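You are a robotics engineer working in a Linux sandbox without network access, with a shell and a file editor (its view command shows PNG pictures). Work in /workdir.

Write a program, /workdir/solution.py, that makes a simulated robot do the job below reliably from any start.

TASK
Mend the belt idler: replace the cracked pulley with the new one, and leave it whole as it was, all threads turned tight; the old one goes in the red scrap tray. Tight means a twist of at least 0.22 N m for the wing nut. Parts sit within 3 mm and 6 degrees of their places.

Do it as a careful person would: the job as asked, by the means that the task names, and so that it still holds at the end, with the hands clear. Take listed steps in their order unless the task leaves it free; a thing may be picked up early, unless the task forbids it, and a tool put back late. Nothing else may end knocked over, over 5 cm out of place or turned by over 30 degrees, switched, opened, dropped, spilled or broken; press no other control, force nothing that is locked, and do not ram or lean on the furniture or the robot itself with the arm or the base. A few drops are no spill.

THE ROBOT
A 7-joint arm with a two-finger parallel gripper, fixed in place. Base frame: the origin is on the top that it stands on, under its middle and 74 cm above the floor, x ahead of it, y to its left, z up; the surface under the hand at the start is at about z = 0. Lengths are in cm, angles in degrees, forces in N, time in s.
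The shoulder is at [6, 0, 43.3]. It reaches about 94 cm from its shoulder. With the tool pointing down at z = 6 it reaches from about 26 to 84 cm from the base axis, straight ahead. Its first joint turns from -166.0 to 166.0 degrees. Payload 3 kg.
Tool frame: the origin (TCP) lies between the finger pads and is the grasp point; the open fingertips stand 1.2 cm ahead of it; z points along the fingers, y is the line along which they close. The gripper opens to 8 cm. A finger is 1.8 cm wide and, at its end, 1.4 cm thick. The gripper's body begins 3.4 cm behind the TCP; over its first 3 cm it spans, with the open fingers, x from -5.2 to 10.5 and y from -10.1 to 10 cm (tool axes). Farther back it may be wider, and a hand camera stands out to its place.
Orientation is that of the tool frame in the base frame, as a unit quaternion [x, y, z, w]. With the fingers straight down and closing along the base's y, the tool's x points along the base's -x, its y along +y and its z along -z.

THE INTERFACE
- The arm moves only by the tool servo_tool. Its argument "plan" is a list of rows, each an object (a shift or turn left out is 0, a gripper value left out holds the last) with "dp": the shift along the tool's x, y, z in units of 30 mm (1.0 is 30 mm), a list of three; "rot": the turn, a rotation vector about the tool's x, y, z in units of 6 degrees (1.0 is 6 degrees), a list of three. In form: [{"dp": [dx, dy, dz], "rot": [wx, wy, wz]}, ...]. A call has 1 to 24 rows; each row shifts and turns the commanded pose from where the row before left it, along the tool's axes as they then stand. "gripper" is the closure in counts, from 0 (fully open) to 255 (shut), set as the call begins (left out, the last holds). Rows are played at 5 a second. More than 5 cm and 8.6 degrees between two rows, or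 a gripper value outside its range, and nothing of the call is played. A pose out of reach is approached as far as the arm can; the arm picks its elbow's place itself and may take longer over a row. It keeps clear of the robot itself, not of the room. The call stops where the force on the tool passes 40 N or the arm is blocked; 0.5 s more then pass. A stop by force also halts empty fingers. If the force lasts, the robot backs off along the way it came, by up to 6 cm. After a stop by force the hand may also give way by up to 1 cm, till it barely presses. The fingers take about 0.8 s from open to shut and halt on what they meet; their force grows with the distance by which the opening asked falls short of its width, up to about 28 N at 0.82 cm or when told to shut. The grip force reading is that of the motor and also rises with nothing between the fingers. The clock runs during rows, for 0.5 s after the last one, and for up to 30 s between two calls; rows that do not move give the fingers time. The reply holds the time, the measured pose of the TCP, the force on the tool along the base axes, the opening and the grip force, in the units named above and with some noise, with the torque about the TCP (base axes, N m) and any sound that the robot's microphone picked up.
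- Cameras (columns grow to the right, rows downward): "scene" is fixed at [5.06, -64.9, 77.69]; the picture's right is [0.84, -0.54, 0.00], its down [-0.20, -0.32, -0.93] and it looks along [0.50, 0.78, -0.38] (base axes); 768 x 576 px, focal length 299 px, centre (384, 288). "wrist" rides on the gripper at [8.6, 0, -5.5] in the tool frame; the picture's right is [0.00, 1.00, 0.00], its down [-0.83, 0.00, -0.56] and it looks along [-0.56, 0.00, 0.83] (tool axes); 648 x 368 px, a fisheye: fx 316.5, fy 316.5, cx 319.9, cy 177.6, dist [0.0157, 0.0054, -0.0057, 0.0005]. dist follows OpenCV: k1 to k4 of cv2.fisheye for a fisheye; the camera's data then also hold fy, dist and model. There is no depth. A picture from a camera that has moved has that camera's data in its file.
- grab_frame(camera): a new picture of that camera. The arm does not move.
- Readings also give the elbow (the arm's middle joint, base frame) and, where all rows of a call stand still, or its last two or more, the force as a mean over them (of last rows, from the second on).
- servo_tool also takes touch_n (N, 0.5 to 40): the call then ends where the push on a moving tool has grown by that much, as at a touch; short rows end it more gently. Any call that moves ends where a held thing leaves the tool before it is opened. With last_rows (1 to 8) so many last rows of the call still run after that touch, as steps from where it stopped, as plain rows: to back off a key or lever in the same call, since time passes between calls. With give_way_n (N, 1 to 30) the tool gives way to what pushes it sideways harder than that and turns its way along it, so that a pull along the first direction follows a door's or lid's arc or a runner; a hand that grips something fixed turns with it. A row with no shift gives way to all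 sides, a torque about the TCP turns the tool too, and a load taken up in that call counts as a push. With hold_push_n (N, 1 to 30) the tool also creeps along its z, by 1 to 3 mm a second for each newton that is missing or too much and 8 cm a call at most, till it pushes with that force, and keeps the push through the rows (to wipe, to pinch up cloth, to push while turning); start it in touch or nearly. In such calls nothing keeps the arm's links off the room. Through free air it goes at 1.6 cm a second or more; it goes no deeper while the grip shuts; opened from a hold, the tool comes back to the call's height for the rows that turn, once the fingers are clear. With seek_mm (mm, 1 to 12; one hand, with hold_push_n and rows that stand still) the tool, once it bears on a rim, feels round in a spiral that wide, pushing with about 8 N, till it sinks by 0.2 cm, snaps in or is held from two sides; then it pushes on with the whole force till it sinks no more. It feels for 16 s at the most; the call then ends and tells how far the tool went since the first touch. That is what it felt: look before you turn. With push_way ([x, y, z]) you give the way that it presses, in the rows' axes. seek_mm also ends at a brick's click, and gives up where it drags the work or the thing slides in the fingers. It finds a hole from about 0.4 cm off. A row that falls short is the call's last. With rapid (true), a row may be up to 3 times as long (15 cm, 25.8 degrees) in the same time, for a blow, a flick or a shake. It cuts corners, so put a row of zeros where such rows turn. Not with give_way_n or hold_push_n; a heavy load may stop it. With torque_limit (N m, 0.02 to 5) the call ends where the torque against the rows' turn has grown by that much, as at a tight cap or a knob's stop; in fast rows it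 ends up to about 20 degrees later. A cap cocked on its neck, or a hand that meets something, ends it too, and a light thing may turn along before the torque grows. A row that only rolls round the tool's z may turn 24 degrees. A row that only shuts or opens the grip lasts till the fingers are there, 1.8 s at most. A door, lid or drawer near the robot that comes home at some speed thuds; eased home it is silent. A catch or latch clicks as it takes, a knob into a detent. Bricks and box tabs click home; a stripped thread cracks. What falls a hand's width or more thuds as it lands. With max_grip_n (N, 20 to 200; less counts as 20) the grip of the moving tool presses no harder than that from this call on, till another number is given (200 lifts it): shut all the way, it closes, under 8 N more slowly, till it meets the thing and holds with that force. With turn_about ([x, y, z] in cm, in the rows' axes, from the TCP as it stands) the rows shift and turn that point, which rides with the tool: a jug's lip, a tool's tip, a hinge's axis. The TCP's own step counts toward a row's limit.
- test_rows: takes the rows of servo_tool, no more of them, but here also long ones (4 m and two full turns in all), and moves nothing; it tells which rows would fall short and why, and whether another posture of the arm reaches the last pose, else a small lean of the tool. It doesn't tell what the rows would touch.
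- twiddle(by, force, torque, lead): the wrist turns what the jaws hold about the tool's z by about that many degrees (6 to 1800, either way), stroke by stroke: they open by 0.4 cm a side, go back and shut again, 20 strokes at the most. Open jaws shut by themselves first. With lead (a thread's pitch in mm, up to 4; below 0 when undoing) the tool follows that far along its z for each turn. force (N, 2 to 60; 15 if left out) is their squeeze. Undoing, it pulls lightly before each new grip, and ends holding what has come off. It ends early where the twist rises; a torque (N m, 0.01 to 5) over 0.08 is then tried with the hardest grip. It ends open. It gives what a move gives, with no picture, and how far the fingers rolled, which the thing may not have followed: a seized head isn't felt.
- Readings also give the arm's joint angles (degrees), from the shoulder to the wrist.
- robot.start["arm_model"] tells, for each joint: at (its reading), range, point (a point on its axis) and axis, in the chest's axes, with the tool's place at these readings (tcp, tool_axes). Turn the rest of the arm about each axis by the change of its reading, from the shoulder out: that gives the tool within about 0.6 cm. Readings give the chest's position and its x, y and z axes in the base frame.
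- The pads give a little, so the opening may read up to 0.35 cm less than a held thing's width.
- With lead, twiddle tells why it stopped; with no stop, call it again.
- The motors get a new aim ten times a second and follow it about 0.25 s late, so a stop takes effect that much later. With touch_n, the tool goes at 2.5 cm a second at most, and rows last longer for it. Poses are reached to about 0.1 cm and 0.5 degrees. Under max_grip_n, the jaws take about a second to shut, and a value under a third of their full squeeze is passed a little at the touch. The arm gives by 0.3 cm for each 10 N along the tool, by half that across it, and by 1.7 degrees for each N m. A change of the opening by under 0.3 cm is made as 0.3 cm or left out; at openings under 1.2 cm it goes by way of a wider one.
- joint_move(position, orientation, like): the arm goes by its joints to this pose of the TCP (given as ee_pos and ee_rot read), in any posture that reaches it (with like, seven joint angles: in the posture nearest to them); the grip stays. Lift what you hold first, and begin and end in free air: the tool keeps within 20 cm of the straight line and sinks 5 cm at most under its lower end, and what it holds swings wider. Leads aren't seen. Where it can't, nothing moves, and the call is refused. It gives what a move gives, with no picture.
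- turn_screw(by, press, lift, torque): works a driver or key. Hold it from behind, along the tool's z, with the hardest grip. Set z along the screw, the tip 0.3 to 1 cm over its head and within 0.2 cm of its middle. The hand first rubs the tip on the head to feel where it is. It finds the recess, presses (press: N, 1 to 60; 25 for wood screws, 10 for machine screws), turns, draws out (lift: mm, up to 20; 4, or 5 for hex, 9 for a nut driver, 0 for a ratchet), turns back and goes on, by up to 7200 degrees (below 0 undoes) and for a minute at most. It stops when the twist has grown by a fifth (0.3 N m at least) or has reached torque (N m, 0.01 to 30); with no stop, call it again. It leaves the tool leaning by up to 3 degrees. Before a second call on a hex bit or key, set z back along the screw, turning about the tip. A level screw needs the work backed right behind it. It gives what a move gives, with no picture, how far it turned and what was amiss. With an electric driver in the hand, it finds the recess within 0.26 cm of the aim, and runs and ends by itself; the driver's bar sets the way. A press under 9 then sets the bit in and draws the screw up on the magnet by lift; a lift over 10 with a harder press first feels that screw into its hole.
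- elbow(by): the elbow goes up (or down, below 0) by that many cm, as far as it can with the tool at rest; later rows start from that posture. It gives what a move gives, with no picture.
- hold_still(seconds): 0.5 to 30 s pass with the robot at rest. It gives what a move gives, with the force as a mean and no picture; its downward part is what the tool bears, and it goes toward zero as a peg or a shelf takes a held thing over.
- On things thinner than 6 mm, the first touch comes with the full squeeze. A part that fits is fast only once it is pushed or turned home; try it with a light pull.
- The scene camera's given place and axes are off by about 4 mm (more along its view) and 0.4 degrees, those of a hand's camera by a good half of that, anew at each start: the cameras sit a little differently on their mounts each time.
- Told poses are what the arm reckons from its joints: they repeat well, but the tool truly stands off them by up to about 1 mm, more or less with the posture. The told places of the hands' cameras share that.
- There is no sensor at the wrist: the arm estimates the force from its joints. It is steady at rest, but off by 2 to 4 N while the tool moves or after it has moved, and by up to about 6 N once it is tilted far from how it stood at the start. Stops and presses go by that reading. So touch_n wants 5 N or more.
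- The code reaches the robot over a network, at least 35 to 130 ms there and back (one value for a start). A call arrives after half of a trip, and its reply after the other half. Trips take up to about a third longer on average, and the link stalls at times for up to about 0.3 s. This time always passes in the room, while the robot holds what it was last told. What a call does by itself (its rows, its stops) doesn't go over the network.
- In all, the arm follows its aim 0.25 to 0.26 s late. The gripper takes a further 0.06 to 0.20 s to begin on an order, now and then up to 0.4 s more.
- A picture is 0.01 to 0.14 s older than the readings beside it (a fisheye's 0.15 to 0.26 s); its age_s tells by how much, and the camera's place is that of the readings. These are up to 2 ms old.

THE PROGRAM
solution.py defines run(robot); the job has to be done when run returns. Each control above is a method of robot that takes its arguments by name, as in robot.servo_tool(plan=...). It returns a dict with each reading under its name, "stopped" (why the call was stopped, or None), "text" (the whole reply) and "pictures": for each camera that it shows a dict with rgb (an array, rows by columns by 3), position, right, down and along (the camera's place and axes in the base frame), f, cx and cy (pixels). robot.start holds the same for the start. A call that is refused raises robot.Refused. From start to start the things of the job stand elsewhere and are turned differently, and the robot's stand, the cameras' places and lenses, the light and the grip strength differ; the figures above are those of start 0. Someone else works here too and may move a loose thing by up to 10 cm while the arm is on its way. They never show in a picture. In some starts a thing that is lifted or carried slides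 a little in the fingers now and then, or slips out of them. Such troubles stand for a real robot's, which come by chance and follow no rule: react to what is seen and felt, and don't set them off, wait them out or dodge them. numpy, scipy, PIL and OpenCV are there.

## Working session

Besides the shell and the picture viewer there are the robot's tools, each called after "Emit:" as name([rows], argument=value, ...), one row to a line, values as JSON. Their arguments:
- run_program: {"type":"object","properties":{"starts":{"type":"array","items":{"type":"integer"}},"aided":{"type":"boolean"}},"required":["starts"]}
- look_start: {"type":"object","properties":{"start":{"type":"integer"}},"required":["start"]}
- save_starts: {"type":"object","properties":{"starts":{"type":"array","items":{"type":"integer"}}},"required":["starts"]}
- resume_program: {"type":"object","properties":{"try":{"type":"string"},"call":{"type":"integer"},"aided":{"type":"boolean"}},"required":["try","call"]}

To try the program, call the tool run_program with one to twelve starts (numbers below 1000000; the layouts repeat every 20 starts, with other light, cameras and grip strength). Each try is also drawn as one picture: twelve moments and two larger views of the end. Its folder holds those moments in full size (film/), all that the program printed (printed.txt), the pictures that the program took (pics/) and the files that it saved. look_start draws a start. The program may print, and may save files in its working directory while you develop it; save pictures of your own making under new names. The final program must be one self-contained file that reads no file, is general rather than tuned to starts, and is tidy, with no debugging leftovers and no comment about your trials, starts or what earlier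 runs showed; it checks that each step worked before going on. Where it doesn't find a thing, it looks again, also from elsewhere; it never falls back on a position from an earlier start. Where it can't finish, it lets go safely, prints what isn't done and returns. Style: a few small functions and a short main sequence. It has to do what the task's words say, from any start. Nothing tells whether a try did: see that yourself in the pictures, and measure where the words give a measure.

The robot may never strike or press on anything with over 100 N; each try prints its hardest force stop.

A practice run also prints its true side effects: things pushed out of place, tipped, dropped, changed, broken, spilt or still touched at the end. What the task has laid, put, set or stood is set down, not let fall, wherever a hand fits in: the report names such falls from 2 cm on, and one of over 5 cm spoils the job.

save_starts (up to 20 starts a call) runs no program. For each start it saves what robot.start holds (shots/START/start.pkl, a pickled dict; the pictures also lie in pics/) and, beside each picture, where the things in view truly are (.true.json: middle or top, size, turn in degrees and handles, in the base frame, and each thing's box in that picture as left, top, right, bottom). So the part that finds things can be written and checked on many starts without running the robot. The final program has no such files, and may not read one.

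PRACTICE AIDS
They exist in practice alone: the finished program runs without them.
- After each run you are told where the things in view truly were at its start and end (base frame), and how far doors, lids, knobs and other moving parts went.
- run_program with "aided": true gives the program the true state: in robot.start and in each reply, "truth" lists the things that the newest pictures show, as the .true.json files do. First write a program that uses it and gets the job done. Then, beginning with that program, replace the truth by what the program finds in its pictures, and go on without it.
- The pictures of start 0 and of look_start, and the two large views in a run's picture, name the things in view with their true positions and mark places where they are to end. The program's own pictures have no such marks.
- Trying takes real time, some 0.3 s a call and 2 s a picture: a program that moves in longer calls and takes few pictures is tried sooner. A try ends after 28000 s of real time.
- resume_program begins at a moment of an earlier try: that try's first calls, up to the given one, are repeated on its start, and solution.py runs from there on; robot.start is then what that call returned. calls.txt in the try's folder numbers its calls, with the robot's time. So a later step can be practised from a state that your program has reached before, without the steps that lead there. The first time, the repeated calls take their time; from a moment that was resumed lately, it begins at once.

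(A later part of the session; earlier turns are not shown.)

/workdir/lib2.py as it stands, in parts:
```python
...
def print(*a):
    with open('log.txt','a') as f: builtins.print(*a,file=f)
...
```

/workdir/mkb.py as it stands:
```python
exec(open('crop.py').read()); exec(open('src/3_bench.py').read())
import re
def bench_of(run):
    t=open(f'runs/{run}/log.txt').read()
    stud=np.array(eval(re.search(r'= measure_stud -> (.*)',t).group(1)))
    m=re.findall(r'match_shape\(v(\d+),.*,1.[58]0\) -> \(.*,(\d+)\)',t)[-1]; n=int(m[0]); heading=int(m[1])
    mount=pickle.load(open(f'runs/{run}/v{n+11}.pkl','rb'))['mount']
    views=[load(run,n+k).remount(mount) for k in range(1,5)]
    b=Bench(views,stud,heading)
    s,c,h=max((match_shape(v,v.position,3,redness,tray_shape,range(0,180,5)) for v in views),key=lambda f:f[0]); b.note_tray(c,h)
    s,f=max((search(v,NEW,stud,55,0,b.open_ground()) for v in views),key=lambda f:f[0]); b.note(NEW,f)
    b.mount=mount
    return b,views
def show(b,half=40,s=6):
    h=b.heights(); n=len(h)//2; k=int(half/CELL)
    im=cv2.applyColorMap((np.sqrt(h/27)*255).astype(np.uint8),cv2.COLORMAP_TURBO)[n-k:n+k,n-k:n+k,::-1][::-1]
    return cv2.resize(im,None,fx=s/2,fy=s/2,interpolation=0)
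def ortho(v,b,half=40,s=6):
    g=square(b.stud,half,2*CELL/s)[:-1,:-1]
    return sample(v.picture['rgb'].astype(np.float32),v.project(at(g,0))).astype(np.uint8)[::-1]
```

View /workdir/a1.png

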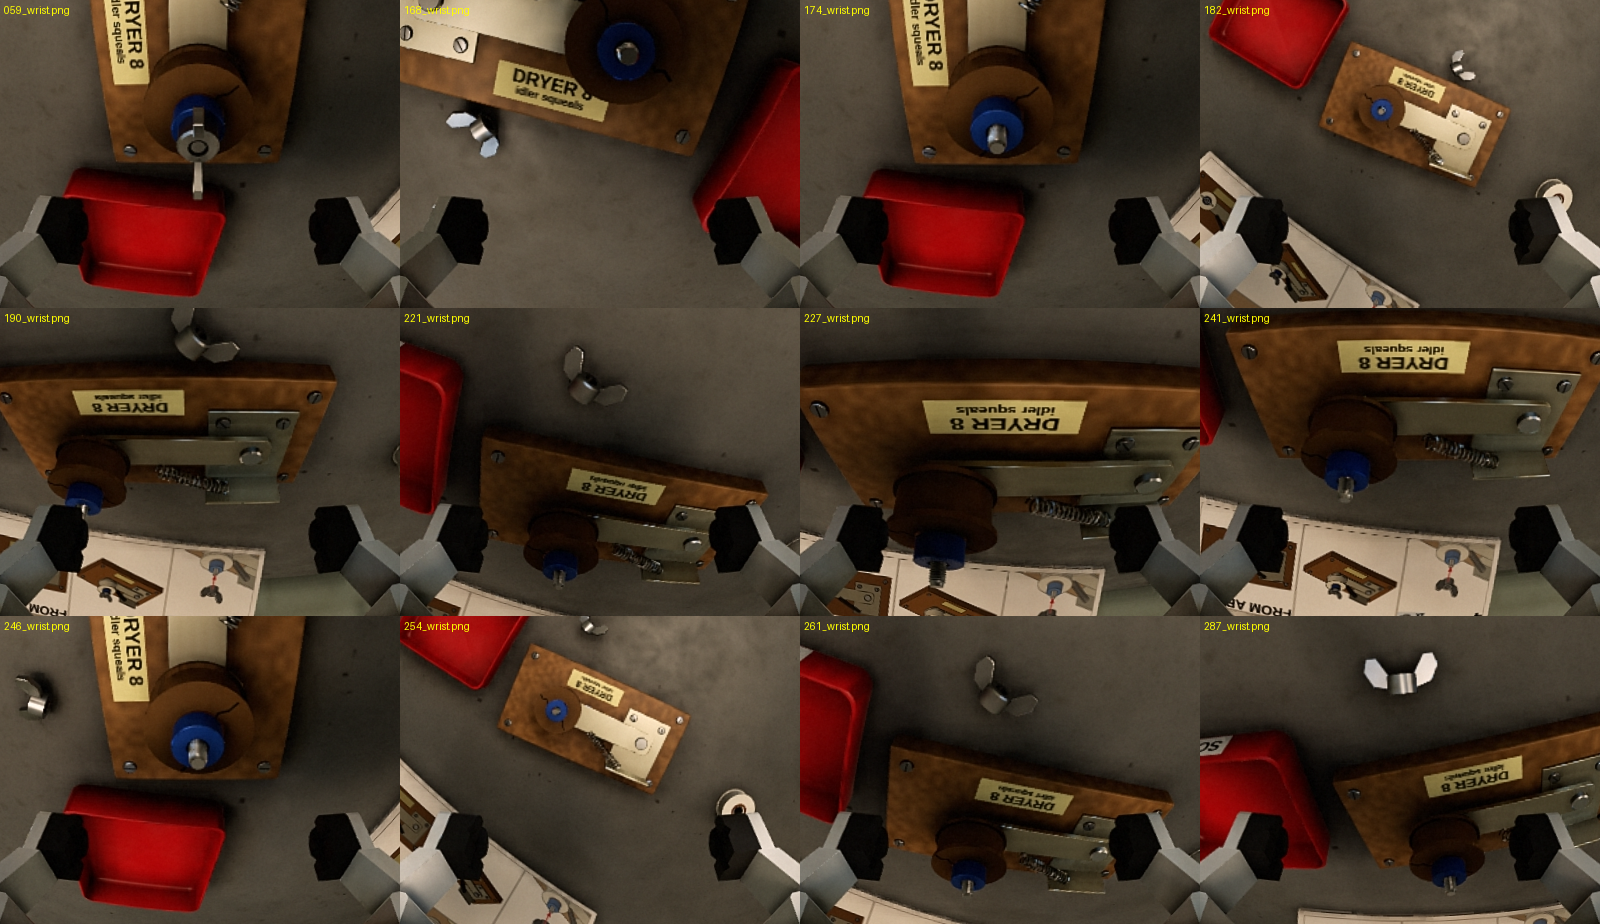

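View /workdir/a4.png

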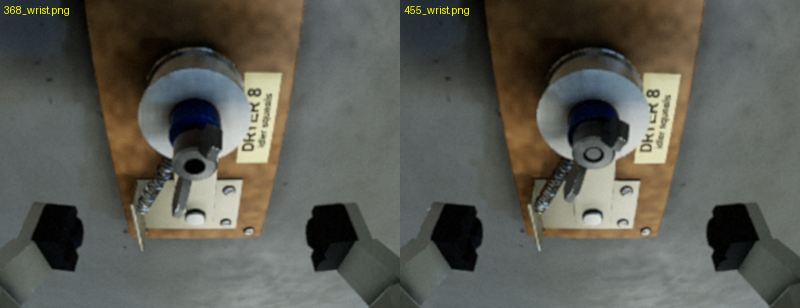

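View /workdir/a2.png

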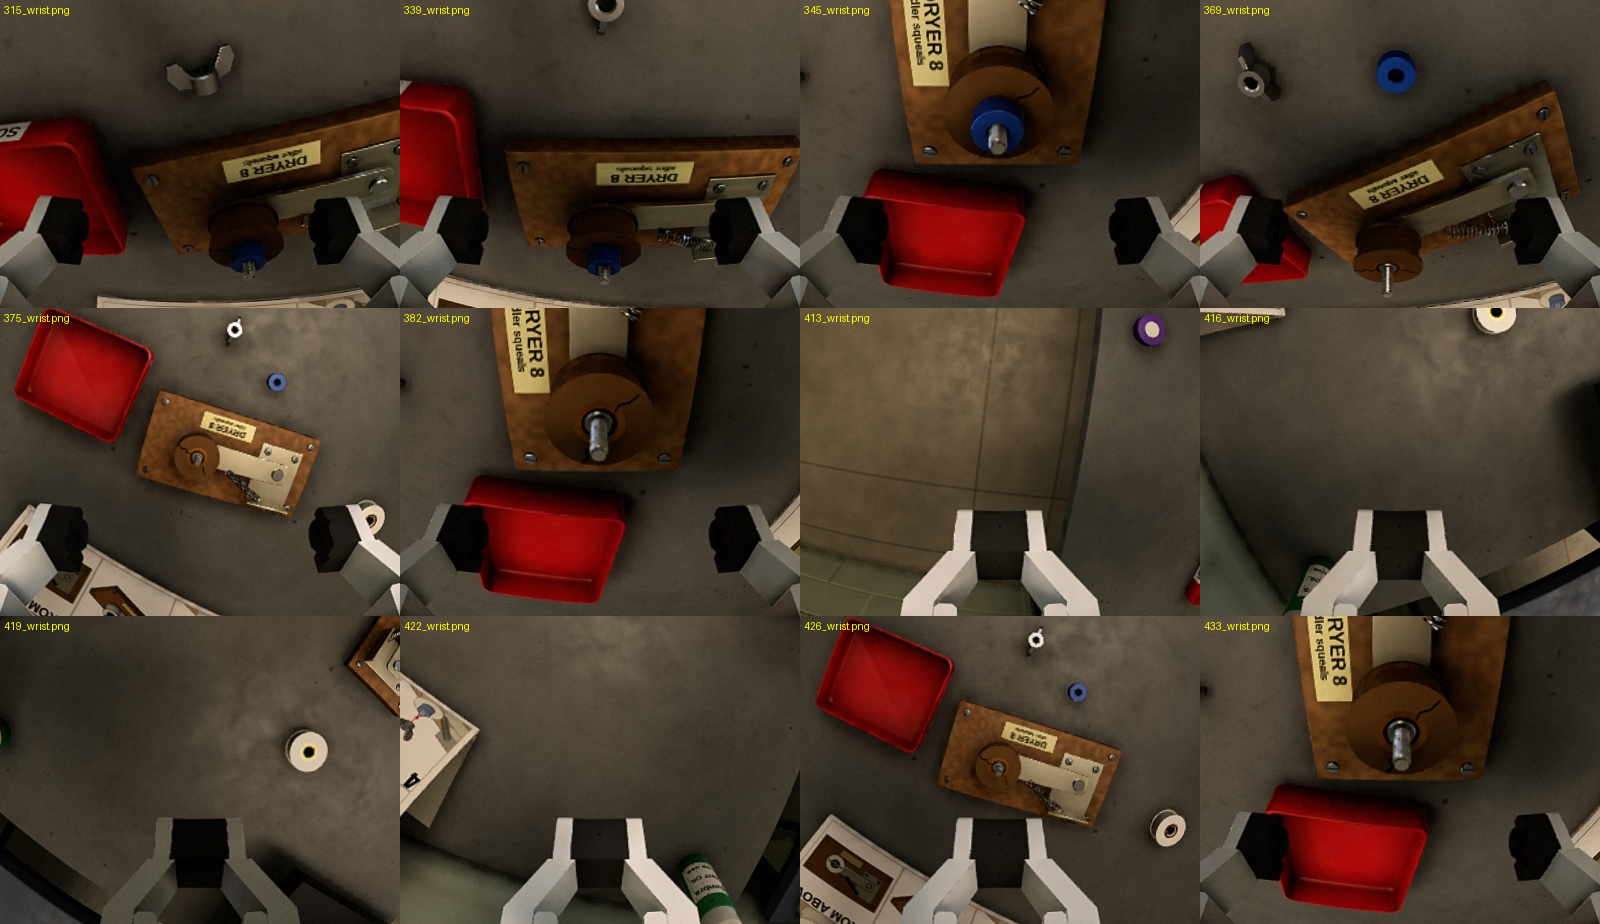

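View /workdir/a3.png

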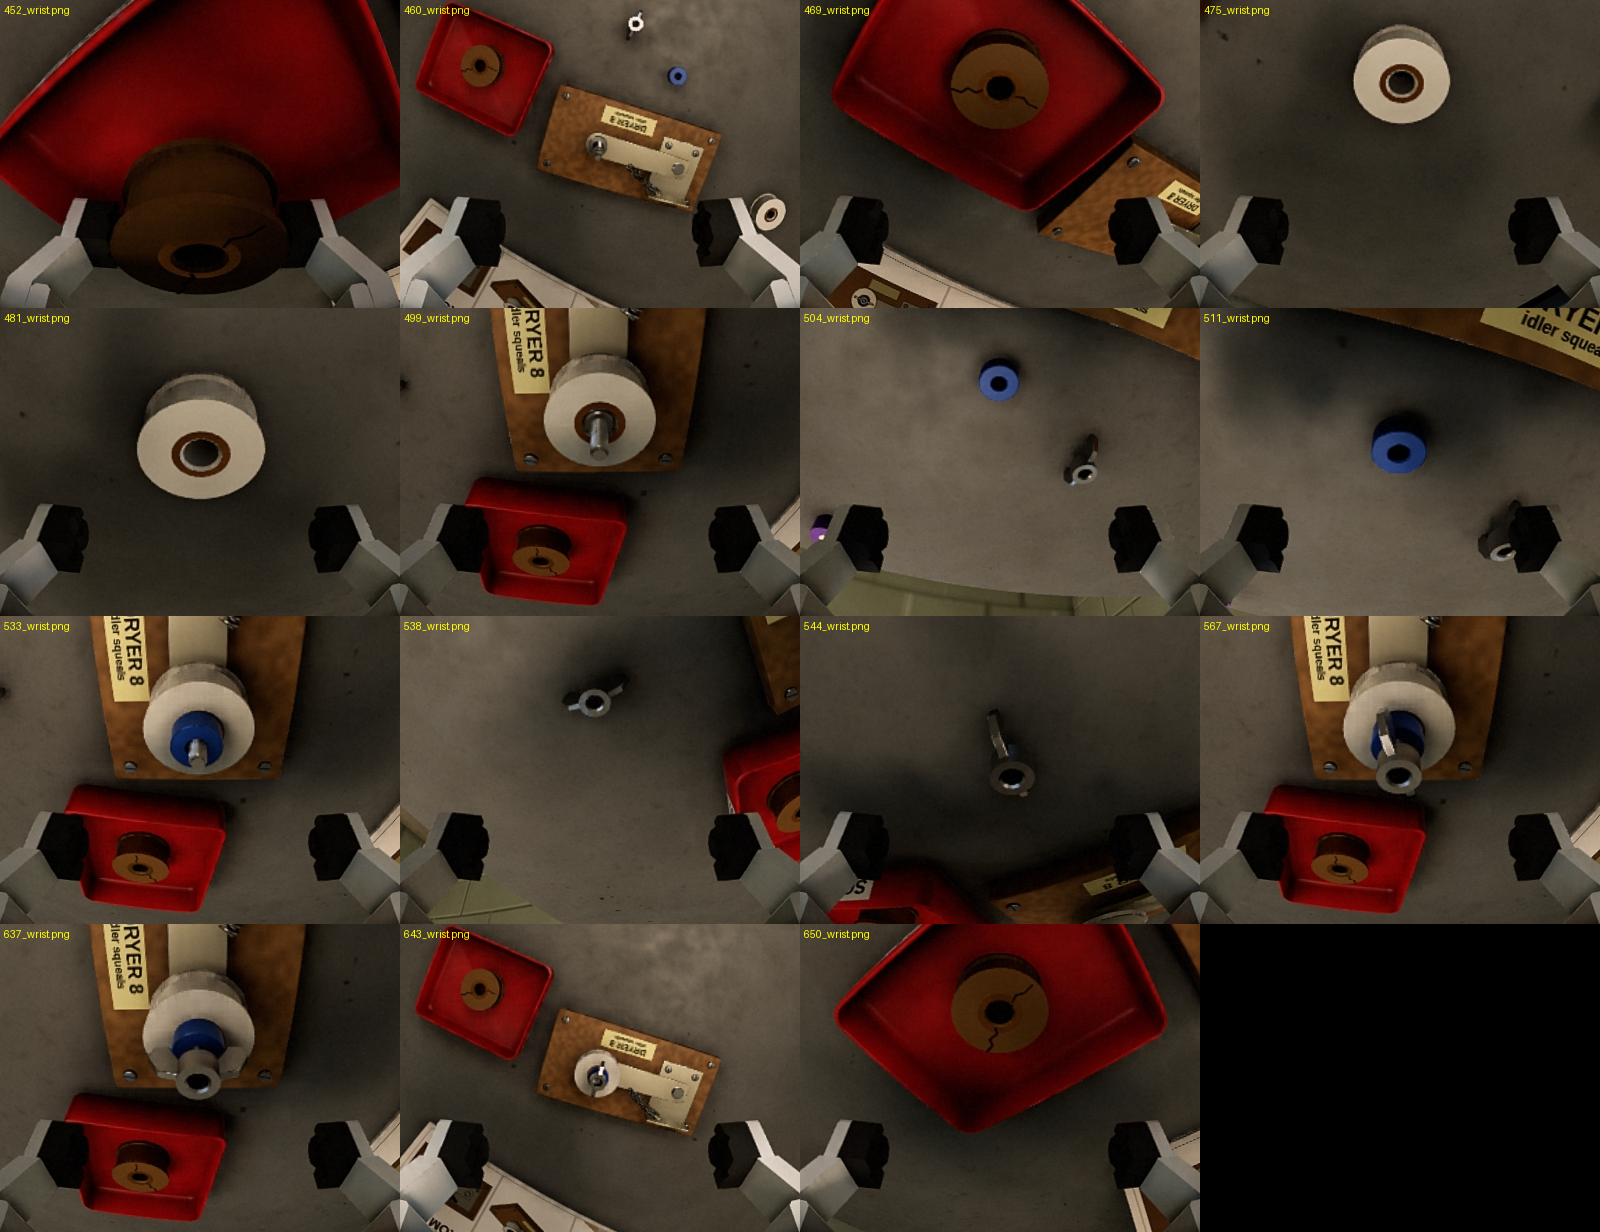

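```bash
cd /workdir && awk 'NR>=140{printf "%s %s %s | ", $1,$2,substr($4,1,5)} NR%12==0 && NR>=140{print ""}' runs/065_start228/calls.txt; echo; cat runs/065_start228/printed.txt; cat mk.sh; cat mkres2.py; cat resume2.py | head -60
```

```text
140 222.3 servo | 141 223.1 servo | 142 224.2 hold_ | 143 224.4 grab_ | 144 226.3 servo | 
145 227.1 servo | 146 228.4 elbow | 147 230.4 servo | 148 233.3 joint | 149 234.4 hold_ | 150 234.6 grab_ | 151 235.8 test_ | 152 237.7 joint | 153 238.9 servo | 154 247.8 servo | 155 248.6 servo | 156 249.7 hold_ | 
157 249.8 grab_ | 158 251.3 test_ | 159 252.5 servo | 160 253.6 servo | 161 254.4 servo | 162 255.8 servo | 163 256.7 servo | 164 257.5 servo | 165 262.7 servo | 166 263.5 servo | 167 264.4 servo | 168 265.2 servo | 
169 266.0 servo | 170 266.9 servo | 171 268.5 servo | 172 268.9 test_ | 173 269.2 test_ | 174 270.8 servo | 175 272.9 servo | 176 273.7 servo | 177 279.1 servo | 178 280.3 servo | 179 281.7 servo | 180 282.1 test_ | 
181 283.8 servo | 182 285.4 servo | 183 286.2 servo | 184 287.9 servo | 185 289.0 hold_ | 186 289.1 grab_ | 187 291.0 test_ | 188 292.9 servo | 189 293.7 servo | 190 294.8 hold_ | 191 294.9 grab_ | 192 296.5 servo | 
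193 297.3 servo | 194 301.9 servo | 195 302.7 servo | 196 304.6 servo | 197 306.4 servo | 198 306.7 test_ | 199 308.2 servo | 200 309.4 servo | 201 310.2 servo | 202 311.6 servo | 203 312.8 hold_ | 204 312.9 grab_ | 
205 315.7 servo | 206 319.3 servo | 207 320.2 servo | 208 321.3 hold_ | 209 321.4 grab_ | 210 323.3 servo | 211 324.1 servo | 212 325.4 elbow | 213 327.4 servo | 214 330.2 joint | 215 331.3 hold_ | 216 331.5 grab_ | 
217 332.6 test_ | 218 334.6 joint | 219 335.8 servo | 220 344.7 servo | 221 345.5 servo | 222 346.6 hold_ | 223 346.7 grab_ | 224 348.1 test_ | 225 350.4 servo | 226 351.5 servo | 227 352.4 servo | 228 354.1 servo | 
229 354.9 servo | 230 355.7 servo | 231 356.8 servo | 232 362.0 servo | 233 362.8 servo | 234 363.6 servo | 235 364.5 servo | 236 365.3 servo | 237 366.1 servo | 238 367.7 servo | 239 368.1 test_ | 240 369.7 servo | 
241 370.0 test_ | 242 371.3 servo | 243 372.9 servo | 244 373.8 servo | 245 375.9 servo | 246 377.0 hold_ | 247 377.1 grab_ | 248 379.1 test_ | 249 380.8 servo | 250 381.8 servo | 251 382.6 servo | 252 384.2 servo | 
253 385.1 servo | 254 390.3 servo | 255 391.1 servo | 256 391.9 servo | 257 392.8 servo | 258 393.6 servo | 259 394.4 servo | 260 395.9 servo | 261 396.3 test_ | 262 398.0 servo | 263 399.8 servo | 264 400.6 servo | 
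265 406.2 servo | 266 407.6 servo | 267 407.9 test_ | 268 409.6 servo | 269 411.2 servo | 270 412.0 servo | 271 413.5 servo | 272 414.6 hold_ | 273 414.7 grab_ | 274 416.6 test_ | 275 418.5 servo | 276 419.5 servo | 
277 420.4 servo | 278 422.0 servo | 279 422.8 servo | 280 428.1 servo | 281 428.9 servo | 282 429.7 servo | 283 430.5 servo | 284 431.4 servo | 285 432.2 servo | 286 433.8 servo | 287 434.2 test_ | 288 435.9 servo | 
289 440.9 servo | 290 441.2 test_ | 291 442.7 servo | 292 447.9 servo | 293 448.7 servo | 294 450.8 servo | 295 451.9 hold_ | 296 452.0 grab_ | 297 454.6 servo | 298 458.0 servo | 299 458.9 servo | 300 460.0 hold_ | 
301 460.1 grab_ | 302 461.8 servo | 303 462.6 servo | 304 463.4 servo | 305 464.3 servo | 306 465.1 servo | 307 470.3 servo | 308 471.2 servo | 309 472.8 servo | 310 475.4 servo | 311 475.8 test_ | 312 476.7 servo | 
313 479.3 servo | 314 480.1 servo | 315 485.6 servo | 316 486.7 servo | 317 488.1 servo | 318 488.5 test_ | 319 490.1 servo | 320 491.4 servo | 321 492.2 servo | 322 493.8 servo | 323 495.0 hold_ | 324 495.1 grab_ | 
325 496.7 servo | 326 497.6 servo | 327 499.6 servo | 328 501.1 joint | 329 502.3 hold_ | 330 502.4 grab_ | 331 505.6 joint | 332 506.9 servo | 333 515.5 servo | 334 516.3 servo | 335 517.4 hold_ | 336 517.5 grab_ | 
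337 518.4 servo | 338 519.3 servo | 339 520.1 servo | 340 520.9 servo | 341 526.4 servo | 342 528.4 servo | 343 529.2 servo | 344 530.0 servo | 345 530.9 servo | 346 531.7 servo | 347 532.5 servo | 348 534.1 servo | 
349 536.6 servo | 350 537.6 servo | 351 538.6 servo | 352 539.6 servo | 353 540.6 servo | 354 541.6 servo | 355 542.6 servo | 356 543.6 servo | 357 544.6 servo | 358 545.6 servo | 359 546.7 servo | 360 547.8 servo | 
361 548.6 servo | 362 549.4 servo | 363 551.5 servo | 364 553.8 joint | 365 554.9 hold_ | 366 555.0 grab_ | 367 558.9 joint | 368 560.1 hold_ | 369 560.2 grab_ | 370 563.5 joint | 371 564.6 hold_ | 372 564.7 grab_ | 
373 567.8 joint | 374 569.0 hold_ | 375 569.1 grab_ | 376 572.2 joint | 377 573.3 hold_ | 378 573.4 grab_ | 379 576.5 joint | 380 577.8 servo | 381 586.4 servo | 382 587.2 servo | 383 589.2 servo | 384 590.4 hold_ | 
385 590.5 grab_ | 386 591.4 servo | 387 592.2 servo | 388 593.1 servo | 389 598.5 servo | 390 600.5 servo | 391 601.4 servo | 392 602.2 servo | 393 603.0 servo | 394 603.8 servo | 395 604.7 servo | 396 606.3 servo | 
397 610.7 servo | 398 611.3 test_ | 399 612.1 servo | 400 615.2 servo | 401 616.0 servo | 402 617.1 hold_ | 403 617.3 grab_ | 404 623.1 servo | 405 624.5 servo | 406 626.0 servo | 407 626.9 servo | 408 628.9 servo | 
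409 630.7 joint | 410 631.8 hold_ | 411 632.0 grab_ | 412 632.5 test_ | 413 634.2 joint | 414 636.2 servo | 415 644.3 servo | 416 645.1 servo | 417 646.7 servo | 418 647.9 hold_ | 419 648.0 grab_ | 420 649.3 test_ | 
421 654.7 servo | 422 655.8 servo | 423 656.6 servo | 424 657.7 hold_ | 425 657.8 grab_ | 426 658.9 test_ | 427 660.1 servo | 428 661.2 servo | 429 662.0 servo | 430 663.1 hold_ | 431 663.2 grab_ | 432 664.1 servo | 
433 664.9 servo | 434 669.8 servo | 435 670.6 servo | 436 672.2 servo | 437 673.9 servo | 438 678.1 servo | 439 679.0 servo | 440 679.8 servo | 441 685.2 servo | 442 689.8 servo | 443 691.4 servo | 444 692.9 servo | 
445 694.1 servo | 446 695.0 servo | 447 696.1 hold_ | 448 696.2 grab_ | 449 696.6 test_ | 450 699.7 servo | 451 700.5 servo | 452 701.6 hold_ | 453 701.7 grab_ | 454 702.9 test_ | 455 704.1 servo | 456 705.4 servo | 
457 706.2 servo | 458 707.3 hold_ | 459 707.4 grab_ | 460 709.1 servo | 461 709.9 servo | 462 714.4 servo | 463 715.2 servo | 464 716.0 servo | 465 717.7 servo | 466 719.3 servo | 467 722.6 servo | 468 723.4 servo | 
469 724.2 servo | 470 725.1 servo | 471 725.9 servo | 472 728.6 servo | 473 736.0 servo | 474 737.5 servo | 475 738.7 servo | 476 740.0 servo | 477 740.8 servo | 478 742.4 servo | 479 743.5 hold_ | 480 743.7 grab_ | 
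481 744.0 test_ | 482 746.7 servo | 483 747.5 servo | 484 748.6 hold_ | 485 748.8 grab_ | 486 750.7 test_ | 487 754.4 servo | 488 755.4 servo | 489 756.2 servo | 490 757.4 hold_ | 491 757.5 grab_ | 492 759.0 servo | 
493 760.0 servo | 494 764.5 servo | 495 765.3 servo | 496 766.1 servo | 497 767.0 servo | 498 767.8 servo | 499 768.6 servo | 500 770.4 servo | 501 772.1 servo | 502 774.9 servo | 503 775.8 servo | 504 776.6 servo | 
505 780.4 servo | 506 792.9 servo | 507 794.5 servo | 508 795.6 servo | 509 796.8 servo | 510 797.6 servo | 511 799.1 servo | 512 800.2 hold_ | 513 800.3 grab_ | 514 805.8 servo | 515 806.8 servo | 516 808.3 servo | 
517 809.1 servo | 518 812.9 servo | 519 813.7 servo | 520 814.6 servo | 521 815.4 servo | 522 816.2 servo | 523 817.0 servo | 524 818.7 servo | 525 821.5 servo | 526 823.1 servo | 527 825.6 servo | 528 826.4 servo | 
529 828.2 servo | 530 829.2 servo | 531 830.0 servo | 532 831.1 servo | 533 832.0 servo | 534 833.6 servo | 535 834.5 servo | 536 835.7 servo | 537 836.5 servo | 538 837.6 servo | 539 838.5 servo | 540 839.3 servo | 
541 840.5 servo | 542 841.4 servo | 543 842.2 servo | 544 843.0 servo | 545 843.9 servo | 546 844.7 servo | 547 845.5 servo | 548 846.4 servo | 549 847.2 servo | 550 848.0 servo | 551 848.8 servo | 552 849.7 servo | 
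553 850.5 servo | 554 852.1 servo | 555 854.9 servo | 556 855.8 servo | 557 857.6 servo | 558 858.8 servo | 559 859.6 servo | 560 860.8 servo | 561 861.6 servo | 562 862.4 servo | 563 863.5 servo | 564 864.3 servo | 
565 865.1 servo | 566 866.1 servo | 567 866.9 servo | 568 868.0 servo | 569 868.8 servo | 570 869.8 servo | 571 870.6 servo | 572 871.4 servo | 573 872.2 servo | 574 873.0 servo | 575 874.7 servo | 576 875.8 servo | 
577 878.2 servo | 578 879.0 servo | 579 880.4 servo | 580 881.6 hold_ | 581 881.7 grab_ | 582 882.6 servo | 583 883.4 servo | 584 885.4 servo | 585 888.3 joint | 586 889.4 hold_ | 587 889.5 grab_ | 588 890.2 test_ | 
589 892.0 joint | 590 893.8 servo | 591 902.0 servo | 592 902.9 servo | 593 904.0 hold_ | 594 904.1 grab_ | 595 906.2 servo | 
#!/bin/bash
cd /workdir; cat src/*.py > solution.py; [ "$1" = dev ] && cat dev.py >> solution.py; [ -n "$2" ] && cat $2 >> solution.py; python3 -c "import ast;ast.parse(open('solution.py').read())"; wc -l solution.py
exec(open('mkb.py').read())
import zlib,base64,sys
r=sys.argv[1]
b,_=bench_of(r); d=dict(b.__dict__); d.pop('grid'); d['fixtures']=d['fixtures'].astype(np.float16); d['places']={k.name:v.tolist() for k,v in b.places.items()}
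d={k:(v.tolist() if isinstance(v,np.ndarray) else (v[0].tolist(),v[1]) if k=='tray' else v) for k,v in d.items()}
blob=base64.b64encode(zlib.compress(pickle.dumps(d),9)).decode()
open('resume2.py','w').write('''
import zlib,base64
d=_pk.loads(zlib.decompress(base64.b64decode("%s")))
def survey(arm):
    b=Bench.__new__(Bench)
    for k,v in d.items(): setattr(b,k,np.array(v) if k in('stud','unseen','clutter','fixtures','mount') else v)
    b.tray=(np.array(d['tray'][0]),d['tray'][1]); b.grid=square(b.stud,75,CELL); arm.mount=b.mount
    b.places={q:np.array(d['places'][q.name]) for q in (NUT,COLLAR,OLD,NEW)}
    %s
    return b
STEPS=STEPS[%s]
'''%(blob,sys.argv[2],sys.argv[3]))

import zlib,base64
d=_pk.loads(zlib.decompress(base64.b64decode("eNrt3c2LZFcdx+EqzEsTQTRGyMJFCIJxE0QFVzKNBBuMO3diFuOk1CHjJEymSVyILjT8DjQEoXsRRBAkexchZCMuRBGMINlk5S7/gAuDiEa7h3GmM/1Wp+65955z73PJ4mHSM139mVvV36rqqfrJfQeLxXJxdPxo/4m9+168ufvs/jP7T+xsf+Orr377iX/8fmf7S/954dfvPvSV1d6D319dfvbq9e/tP73Ye+CFa5evrF7cP/pNWy8d/uJj13dvnv4bd7Y//fbR8ZfV3gNXnr927fKNsz7u0VuXY7Ha+9iVG5evPLd69rEXdq9dW/3wrI//6BdvHau9h66vXvrQx176+bc++dzPHt/ZfvzNV3754/9+sLO4fax29+67eePy7Q/75iPvvPvMX7+8s/3ZV//08d8unlo9/YtX9vce/M61548+++HH7D2we/3F1er60Ycf/heO9Y+VYIIJJphggjkEazNYEiwz2OEhWGawJFhmsJabjRWs2WTjBWu02cDB0r2HYJnBmks2bLB0+iFYXq+mmg0ZLF1wCJYZrIdmqeVgac2j6KdsOFjKOcp9zmaDpfyj0OdsM1ja+Oj86eYWLOfLHuD7yEDB0ohHi8GSYO30ajBYShMqNkCwJFhjwVJbwZJgrfUqWqzvYEmwBnuVLNZvsCRYm70aCZbSBIv1GCwJ1m6vcsV6C5YEa7pXsWI9BUtpqsX6CZYEa79XoWJ9BEuCTaJXmWLFg6Uk2FR6FSlWOFgSbEq9ShQrGSw1cNQULAk2vV7dixULlgSbYq7uxcoES2k2xUoES0mwCffqWKxzsNTgMWawJNjkc3Ur1ilYSvMr1iFYSoLNJFeXYpsGS2mmxTYLliZwDBgsJcFml2vjYrnB0oSOAYKlaR19B0uTO3oNlpJgGcHSNI++gqXJHr0ES1M+igdLUz/KBkszOIoFS3M5CgVLSbGMYGlWhzOsv2JuwzKLnfddUjDBuic7d4cpJljnYoJlFhMss5hgmcUEyywmWGax8x/eUUywrsUEyywmWGYywTKLCZZZTLDMYoJlJhMss5jnJTOLCZaZTLDMYoJlFhMsM5lgmcUEy0wmWGYxwTKLCeYq2e+tvmBmheHqvmTLD1cIlvfojmB5uQTLzCVYbi/B8nIJlplLsOxsgmUWFCzzEEwwwQQTTDDBBBskmD6CCSZY3fcoBcu8By6YYP0+xCNYyWAKneglmGD99hJMsH57CVYymEaCde4lmGD99hKsYDCRTuklmGCCVdVLsHLBVDqtl2CCCVZVr7ODySRYiV6ClQomk2BFegkm2DjBZDqjl2AlgomUE0yhrGD6XNDrQ8HUyQkmTU4wXdbtdSuYLIIJJlijvQQTbIBgVkVuMMVygym2bq87d43EyQymWG4wxXKDKZYbTLI1et3ziKtGmcEUc4YJVtdVUrT8YIrlBlPsnF6n/2yFVpnBFMsNpphgPQdTLDeYYtlvoiJY7uvpC5b7BgSC5b5jg2DeSb5rL8HKBgvBMoN5c7bcYN7ZKDeY97MTrOdg830HwIPFYrk4OjYtF061zGDePVGwnoOFYJnBvEOnYD0HC8Eyg4VggvUbLAQTrN9gIVhmsBBMsH6DhWCCZRfLCuYUyw0WggnWb7AQTLB+g4VggvUbLAQTrN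9gIZhg/QaLueRKgnV7oGLjYDHXWILl1hIss9amwWKutQTLrLVxsJhpLcFyc8092AZf+YbBYqa5ZhwsNjw2DRbzzDXTYBGCDZSrQ7CYZa7ZBYsQbNBcXYLFHHPNKFiEYGP06hIsZphrHsEiBButV6dgMb9c0w8Wgo2aq2OwmF+vSQcLwUbP1TVYzK7XVINFCFZHr2kGi3qDxdx6TTFYtBOshqYRdQer7XyMaQXrvVtMM1hv1WLKwXqoFtMPVjRazCRYqWgxp2AFmsXcgnVsFnMMtnmz4S5gbcE2axazDpafLOYeLLeZYHnJQrCsZCFYVrMQLCtZCJaVLATLShaCZSULwbKShWBZyUKwrGIhWF6ykYKt9h68cm335s3Vjf3Ddk3lq+BYCSaYYIIJJphDMMEEE0wwh2CCCSaYYII5BBNMsPGe56gy2HnP/dfxBGRdwer+Odb6gtX/0+WTCVZZt4GCtfYPssYOlhuk4mKDBMs+g1JUW2yIYHe+znWLFb1SpuaC3f0yz/jqe70Vq+kF/soES70GK34V7j9YlzJzDDbyv4wv/l2i72BJsPF75QdLrQRLgtXQa7LBUj3BUgvBqniBooaCpaqCpeqDpeQMa7BXMzf6qa5g1Q/XcV6ULp3XK9UcbJxX8Tv1fxx7DLfeYOO87uHp/+P4A0u1BhvnhTXTecEK3vSXDzbOK5Gm84KluQdbfz6Uf/ZkIsHSBINFj8HSmsFSXcHO+Emc/s+wtHawVFOwtZ617qPYWudefcE2fpaxa7CUEyxVEyyNFSw1GazL89jdgqXMYKmKYOs98R/9B0trfM8eP9i6VfoIlhoMtv5XWT5Y2iBYGjdYzpdZPFjGpC1VrPRbqgzzfiDr36JXFqzX692FwdKmwdJYwdJIwTJunor/0Gebb2K9/pWtnmApjRssdQqWBg+WBGuol2DzvkpGA8FqutEf6mnJLsFG2WEj97r15P+9k2yNeyIjPh52/hNep9zxK3Tzd/YFGqBXp6W/XrDO3zAyn4Q5jtqeZrvoFuXOtfT4V1HmSpnW+QdvxR9u7X6GFbpHM+6drHqDpQrfYbfuYBMoNvQZ1nyx0o+HbfZAaUPFSj/iutlzPQ0VG/BZow89mxitFiv+vOSal6rZc6z0M9+NBkuC1R0s8i9Tq+ui1I87tR8sVRdsGsUEyyw2ZLBUe7A0s2AxRLFBg6VegxX5IysL1uvdyVIP5lYVLNV8C7ZWsaGDpdp7XVRs8GANHIKVLCZYZjHBMosJJphgggkmmGB9B5tNMWeYq6SrpGCCCSaYYIIJJphgggnmrpFgswsWU+rVf7CYVq/egzXYa9SfrZja+dV/sGnd4vcerNHvnoIJJljPx8FysVwcHcpNdZAJ5mc3BRNMMMHqflComh/YD2dYRrCWrrZuw7oGO/bLgp1Z7PRfHvD1GBoLdsavC5Zxg+sM2+DEcxuWecsmmGD9jg3BBOvrwkwzWH+XZZJ3jfq8JBMM1uvlmN6d754vxAQfrRikl7tG4wSb8KnVS7Aprq6zHlJcO9g9N66zXPk5wdKsj7zH9Cu63GP9dEtOsOr+rusNlhwne50TTKe8YDKd2kuwUsGan+YFP9H4wRo+wQSbTLBjF2X0e6ttnGFR5QnmKimYYIK13EswwQSrqpdgggkmWMu9BDujk2D559WpvQQ754qYQrBNb7k8CXJRsCRYoRPNVTKzmGCZxQQTzFWyiRv9Wt8tebB7RvmvKlDrX/S6v2vo4TpesTPvxuVdsJ6K1RTsgk4DXrKagt35UYma/2HAuMGO/4FR5JjyGRZ9HFU+WjHMG7TXWWy0YBGCVdGr72IjBQvBZnKCjfRdMmKSxQQrd4ZFvb0qDRb1Bos6g0W1vfr+tz2CDRQsqu01zMug5AeLanvVGiyqDRaVBotae410ijUcrMzjT+WDxZSDnfWndQoWlfYqfeetXLCotFfpv8oZBCt+yS7+0PVerGgSvbL+yI7BYgLXyKw/NIYLVusJlvWnRudgUWWwnk78Mu8JcvcT19NrjBN//ddAvPuJ6wkWw5/3GS8amda4mBFVFotRgq1zMaPKYjF6sKimV7Rxhp11QWsNlioIFnX0inq/SwpWPFhETP9GbB7BarjRP3lJo9pgEVWeYYI10WudYjUES/UEizaXfox51H+j31iw0WdFZb2i9uFaW68hTzHBRgkWtQcLwbKKjfxdssJe0dYZNqNeRYLVfYJd8DzjCDssoppi/49z9+nA4p+oy9KPmo6hLk6p95eczSGYYIIJJphgDsEEE0wwwRyCCSaYYIIJ5hBMMMEEE8whmGCCCSaYYA7BBBNMMMEcggkmmGCCCeYQTDDBBBPMIZhgggkmmGAOwQQTrJ1gq72t7159+ebujdWL+4fxDv/bWdw+AAAAAADGws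owBQAAAADDFAAAAADAMAUAAAAAwxQAAKAJHGwtlmoAWKgAAAAAYJgqAgAAAACGKQAAAAAYpkIAAAAAgGEKAAAAAGCYAgAAAIBhCgAAAABgmAIAAACAYQoAAAAAYJgCAAAAgGEKAAAAAGCYAgAAAIBhCgAAAABgmAIAAACAYQoAAAAAYJgCAAAAgGEKAAAAAGCYAgAAAIBhCgAAAABgmAIAAACAYQoAAAAAYJgCAAAAgGEKAAAAAGCYAgAAAJzAwdZiqYaFCgAAAABgmAIAAACAYQoAAAAAYJgCAAAAgGEKAAAAAGCYAgAAAIBhCgAAAABgmAIAAACAYQoAAAAAYJgCAAAAgGEKAAAAAGCYAgAAAIBhCgAAAABgmAIAAACAYSoEAAAAABimAAAAAACGKQAAAAAYpgAAAAAAhikAAAAAGKYAAAAAAIYpAAAAABimAAAAAACGKQAAAAAYpgAAAAAAJ3DwkcXSQgUAAAAAD50CAAAAABimAAAAAGCYAgAAAAAYpgAAAABgmAIAAAAAGKYAAAAAYJgCAAAAABimAAAAAGCYAgAAAAAYpgAAAABgmAIAAAAAGKYAAAAAYJgCAAAAABimAAAAAGCYAgAAAAAYpgAAAABgmAIAAAAAGKYAAAAAYJgCAAAAABimAAAAAGCYAgAAAAAYpgAAAABgmAIAAAAAGKZwHAdbi6UaAAAAYKECAAAAABimAAAAAGCYCgEAAAAAhikAAAAAgGEKAAAAAFUN0+3P3P5VgLJwHQMAAADDFAxTAAAAMEwBDFMAAAAwTMEwBQAAAMMUwDAFAAAAwxQMUwAAADBMAQxTAAAAMEzBMAUAAADDFMAwBQAAAMMUDFMAAAAwTAEMUwAAADBMwTAFAAAAwxTAMAUAAADDFAxTAAAAMEwBDFMAAAAwTMEwBQAAAMMUwDAFAAAAwxQMUwAAADBMAQzTTBxsLZZuVgAAACxUsFABAADAMAUwTAEAAMAwBcMUAAAADFMAwxQAAAAMUzBMAQAAwDAFMEwBAADAMAXDFAAAAAxTAMMUAAAADFMwTAEAAMAwBTBMAQAAwDAFwxQAAAAMUwDDFAAAAAxTMEwBAADAMDWhwDAFAAAAwxQMUwAAAADDFAxTAAAAMEzBMAUAAAAwTMEwBQAAAMMUDFMAAAAAwxQMUwAAADBMwTAFAAAAMEzBMAUAAADDFAxTAAAAAMMUDFOAEzjYWizVAACwUMFCBQAAADBMwTAFAAAAwxQMUwAAAADDFAxTAAAAMEwBXMcAAADAMAXDFAAAAAxTAMMUAAAADFMwTAEAAMAwBTBMAQAAwDAFwxQAAAAMUwDDFAAAAAxTMEwBAADAMAUwTAEAAMAwBcMUxsOlf78NtcGZCQCGKYBhapiCYQoAYJiCYQqGKRimAGCYAhimhikYpgAAhikYpmCYgmEKAIYpgGEKhqBhCgBgmIJhCvUP0+2HFxOAYQoAYJiCYQqGqWFqmAKAYWqYgmEKhqlhCgBgmIJhCoapYWqYAgAYpmCYgmHaaZhuP/bGWTBMy+Fga7F01QOwUAEsVLBQLVQAAMMUDFMwTA1TwxQADFNbCgxTMEz9sCkAwMjDVAgAMEwNUwAAwxQADFPD1DAFADBMAcAwNUwBAAxTADBMDVPDFADAMAUAw9QwBQAwTAHAMDVMDVMAAMMUAAxTwxQAwDAFAMPUoDRMAQAMUwDof5iCYQoAYJgCgGHqbwcAwDAFAAAAADBMAQAAAMAwBQAAAAAwTAEAAADAMAUAAAAAMEwBAAAAwDAFAAAAADBMAQAAAMAwBQAAAAAwTAEAAADAMAUAAADIx8HWYqkGWKgAAAAAYJgCAAAAABimAAAAAGCYAgAAAAAYpgAAAABgmAIAAAAAGKYAAAAAYJgCAAAAABimAAAAAGCYAgAAAAAYpgAAAABgmAIAAAAAGKYAAAAAYJgqAgAAAACGKQAAAAAYpkIAAAAAgGEKAAAAAGCYAgAAAIBhCgAAAABgmAIAAACAYQoAAAAAYJgCAAAAgGEKAAAAAGCYAgAAAMAJHHxksbRQAQAAAAAMUwAAAAAwTAEAAAAADFMAAAAAMEwBAAAAAAxTAAAAADBMAQAAAAAMUwAAAAAwTAEAAAAADFMAAAAAMEwBAAAAAAxTAAAAADBMAQAAAAAMUwAAAAAwTAEAAAAADFMAAAAAMEwBAAAAAAxTAAAAADBMAQAAAAAMUwAAAAAwTAEAAAAADFMAAAAAMEwBAAAAAAxTAAAAADBM4TgOthZLNQAAAAAsVAAAAAAwTBUBAAAAAMMUAAAAAAxTIQAAAADAMAUAAAAAMEwBAAAAwDAFAAAAADBMAQAAAMAwBQAAAAAwTAEAAADAMAUAAAAAMEwBAAAAwDAFAAAAADBMAQAAAMAwBQAAAA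AwTAEAAADAMAUAAAAAMEwBAAAAwDAFAAAAADBMAQAAAMAwBQAAAAAwTAEAAADAMAUAAAAAMEwBTuBga7FUAwAAwEIFAAAAADBMAQAAAMAwBQAAAAAwTAEAAADAMAUAAAAAMEwBAAAAwDAFAAAAADBMAQAAAMAwBQAAAAAwTAEAAADAMAUAAAAAMEwBAAAAwDAFAAAAADBMAQAAAMAwFQIAAAAADFMAAAAAAMMUAAAAAAxTAAAAAADDFAAAAAAMUwAAAAAAwxQAAAAADFMAAAAAAMMUAAAAAAxTAIATONhaLNUAAAALFQAAAAAMUwAAAAAAwxQAAAAADFMAAAAAAMMUAAAAAAxTAAAAAADDFAAAAAAMUwAAAAAAwxQAAAAADFMAAAAAAMMUAAAAAAxTAAAAAADDFAAAAAAMUwAAAAAAwxQAAAAADFMAAAAAAMMUAAAAAAxTAAAAAADDFAAAAAAMUwAAAAAAwxQAAAAADFMAAAAAAMMUAAAAAAxTAACAEzj4+lMiAICFCgAAAACGKQAAAACAYQoAAAAAhqkiAAAAAGCYAgAAAIBhapgCAAAAQBXDdLV3/w+e371+c/9ooV7689f23nvrg0/s/O6N9/529bVf3b9z6Q8PP/rk+z99Z+fS6y9//q1/PvL+zqU//us3b/796iHeeO1zl7/w+qdWu0/+D5cf3Aw=")))
def survey(arm):
    b=Bench.__new__(Bench)
    for k,v in d.items(): setattr(b,k,np.array(v) if k in('stud','unseen','clutter','fixtures','mount') else v)
    b.tray=(np.array(d['tray'][0]),d['tray'][1]); b.grid=square(b.stud,75,CELL); arm.mount=b.mount
    b.places={q:np.array(d['places'][q.name]) for q in (NUT,COLLAR,OLD,NEW)}
    b.note(OLD,np.array([77.5,11.8,.4])); b.note(NEW,at(b.stud,3.4)); b.note(NUT,np.array([56.08,9.58,0])); b.note(COLLAR,np.array([56.55,21.02,5.9]))
    return b
STEPS=STEPS[4:5]
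```

```bash
cd /workdir && cp -r src src_v5 && cp solution.py clean_v5.py && cat dev.py && cat runs/065_start228/pics/339_wrist.json | head -c 900; cat > solution.py <<'E'
def run(robot):
    print(robot.start["text"])
E
```

```text
# ---- development only
import time as _time, traceback as _tb, pickle as _pk
_depth=[0]; _R=[None]; _n=[0]; _calls=[0]
def _log(*a):
    with open('log.txt','a') as f: print(' '*_depth[0]+' '.join(str(x) for x in a),file=f)
def _s(x):
    if isinstance(x,Part): return x.name
    if isinstance(x,np.ndarray): return str(x.round(2).tolist()) if x.size<8 else 'arr'
    if isinstance(x,(float,np.floating)): return '%.2f'%x
    if isinstance(x,(tuple,list)): return '('+','.join(filter(None,(_s(y) for y in x[:6 if len(x)<9 else 1])))+')'
    if isinstance(x,(int,str,bool,np.bool_,type(None))): return str(x)
    if isinstance(x,View): return 'v%d'%x.picture['n']
    return ''
def _wrap(name,enter=True,owner=None):
    f=getattr(owner,name) if owner else globals()[name]
    def g(*a,**k):
        head=name+_s(a)
        if enter: _log('>',head,'#%d'%_calls[0]); _depth[0]+=1
        try: r=f(*a,**k)
        except Exception as e:
            _log('!!',name,type(e).__name__,e); raise
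        finally:
            if enter: _depth[0]-=1
        if not enter or r is not None: _log('=',head if not enter else name,'->',_s(r))
        return r
    if owner: setattr(owner,name,g)
    else: globals()[name]=g
for _x in 'survey measure_stud find_tray find take_off pick_up set_down put_on_stud unscrew screw_on draw_tight stand_up lay_flat'.split(): _wrap(_x)
for _x in 'search match_shape spot_on_stud wings search_fallen search_askew best_pose'.split(): _wrap(_x,False)
class _Proxy:
    def __init__(s,r): s.r=r; s.start=r.start; s.Refused=r.Refused
    def __getattr__(s,name):
        def f(**k):
            _calls[0]+=1; r=getattr(s.r,name)(**k)
            if name=='grab_frame':
                _n[0]+=1
                for p in r['pictures'].values(): p['n']=_n[0]; _pk.dump(dict(pic=p,truth=r.get('truth'),mount=_A[0].mount),open('v%d.pkl'%_n[0],'wb'))
            elif name!='test_rows' and (r['stopped'] or 'heard' in r['text'] or 'out of reach' in r['text'] or k.get('gripper')==255 or name in('elbow','joint_move') or (name=='servo_tool' and len(k['plan'])==1 and abs(k['plan'][0].get('rot',[0,0,0])[2]-2.5/6)<.01)):
                _log('.',name[:5],{a:b for a,b in k.items() if a not in('plan','push_way','orientation','like','position')},'t',r['time_s'],r['ee_pos'],'F',r['contact_force'],'T',r['torque'][2],'op',r['opening'],'j3',r['joint angles'][2],(r['joint angles'] if name=='joint_move' else ''),[l[:60] for l in r['text'].split('\n') if l.startswith(('heard','stopped','out of','the tool went'))])
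            return r
        return f
_A=[None]; _init=Arm.__init__
def _i(s,r): _A[0]=s; _init(s,r)
Arm.__init__=_i
_run=run
def run(robot):
    _run(_Proxy(robot)); _log('END',_A[0].reply['time_s'],_A[0].mount.round(2))
{"position": [56.97, 5.93, 17.98], "right": [-1.0, 0.0035, 0.0042], "down": [0.0053, 0.8278, 0.5609], "along": [-0.0016, 0.561, -0.8279], "f": 316.5, "cx": 319.9, "cy": 177.6, "fy": 316.5, "dist": [0.0157, 0.0054, -0.0057, 0.0005], "model": "fisheye", "age_s": 0.197}
```

Emit:
resume_program(try="065_start228", call=289)

```text
start 228: the program ran to its end; ended at 441 s after 0 calls; force stops 0; side effects: none; picture: runs/066_start228/film.png
truly, at the start (base frame, cm): new pulley middle [27.6, 29.3, 1.3], turned 176.0 degrees; spacer collar middle [56.5, 26.0, 6.6], turned 0.0 degrees; wing nut middle [56.5, 26.0, 8.4], turned 0.0 degrees; cracked pulley middle [56.5, 26.0, 4.7], turned 0.0 degrees; red scrap tray top [74.0, 20.8, 0.4], turned -8.0 degrees; ribbon reel middle [37.0, -6.0, 0.9], turned -9.0 degrees
truly, at the end (base frame, cm): new pulley middle [27.6, 29.3, 1.3], turned 176.0 degrees; spacer collar middle [56.5, 26.0, 6.6], turned 0.0 degrees; wing nut middle [56.5, 9.9, 1.2], turned -97.0 degrees; cracked pulley middle [56.5, 26.1, 4.7], turned 1.0 degrees; red scrap tray top [74.0, 20.8, 0.4], turned -8.0 degrees; scrap tray middle [74.0, 20.8, 1.8], turned -8.0 degrees; ribbon reel middle [37.0, -6.0, 0.9], turned -9.0 degrees; leaflet middle [61.4, 58.2, 13.3], turned -17.0 degrees
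time_s: 440.9
ee_pos: [56.92, 14.57, 6.36]
ee_rot: [0.467, 0.836, 0.139, -0.253]
contact_force: [1.4, 0.0, -0.9]
torque: [-0.1, -0.19, 0.03]
opening: 0.0
grasp_force: 12.5
joint angles: [32.6, 48.8, -24.8, 110.5, 62.9, 59.4, 20.9]
elbow: [31.99, 12.6, 58.5]
joints allow a turn about the tool's z of: [100.0, -300.0]
chest position: [-0.01, -0.0, 43.29]
chest axes: [[1.0, 0.0, 0.0], [0.0, 1.0, 0.0], [0.0, 0.0, 1.0]]
stopped in row 23: the held thing left the tool; the commanded pose is now the measured one
```

Emit:
resume_program(try="065_start228", call=349)

```text
start 228: the program ran to its end; ended at 539 s after 0 calls; force stops 0; side effects: id pulley old is still touched; picture: runs/067_start228/film.png
truly, at the start (base frame, cm): new pulley middle [27.6, 29.3, 1.3], turned 176.0 degrees; spacer collar middle [56.5, 26.0, 6.6], turned 0.0 degrees; wing nut middle [56.5, 26.0, 8.4], turned 0.0 degrees; cracked pulley middle [56.5, 26.0, 4.7], turned 0.0 degrees; red scrap tray top [74.0, 20.8, 0.4], turned -8.0 degrees; ribbon reel middle [37.0, -6.0, 0.9], turned -9.0 degrees
truly, at the end (base frame, cm): new pulley middle [27.6, 29.3, 1.3], turned 176.0 degrees; spacer collar middle [56.5, 26.0, 12.1], turned 0.0 degrees; wing nut middle [58.7, -2.5, 0.9], turned -142.0 degrees; cracked pulley middle [56.5, 26.0, 10.3], turned 1.0 degrees; red scrap tray top [74.0, 20.8, 0.4], turned -8.0 degrees; scrap tray middle [74.0, 20.8, 1.8], turned -8.0 degrees; leaflet middle [61.4, 58.2, 13.3], turned -17.0 degrees; ribbon reel middle [37.0, -6.0, 0.9], turned -9.0 degrees
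time_s: 539.2
ee_pos: [56.43, 25.98, 11.01]
ee_rot: [-0.001, 1.0, -0.001, -0.002]
contact_force: [0.3, 0.1, -0.4]
torque: [0.06, -0.04, -0.4]
opening: 5.3
grasp_force: 26.9
joint angles: [29.7, 36.4, -2.1, 120.5, 3.2, 23.4, 25.0]
elbow: [28.19, 12.3, 63.8]
joints allow a turn about the tool's z of: [130.0, -280.0]
chest position: [-0.01, -0.0, 43.29]
chest axes: [[1.0, 0.0, 0.0], [0.0, 1.0, 0.0], [0.0, 0.0, 1.0]]
```

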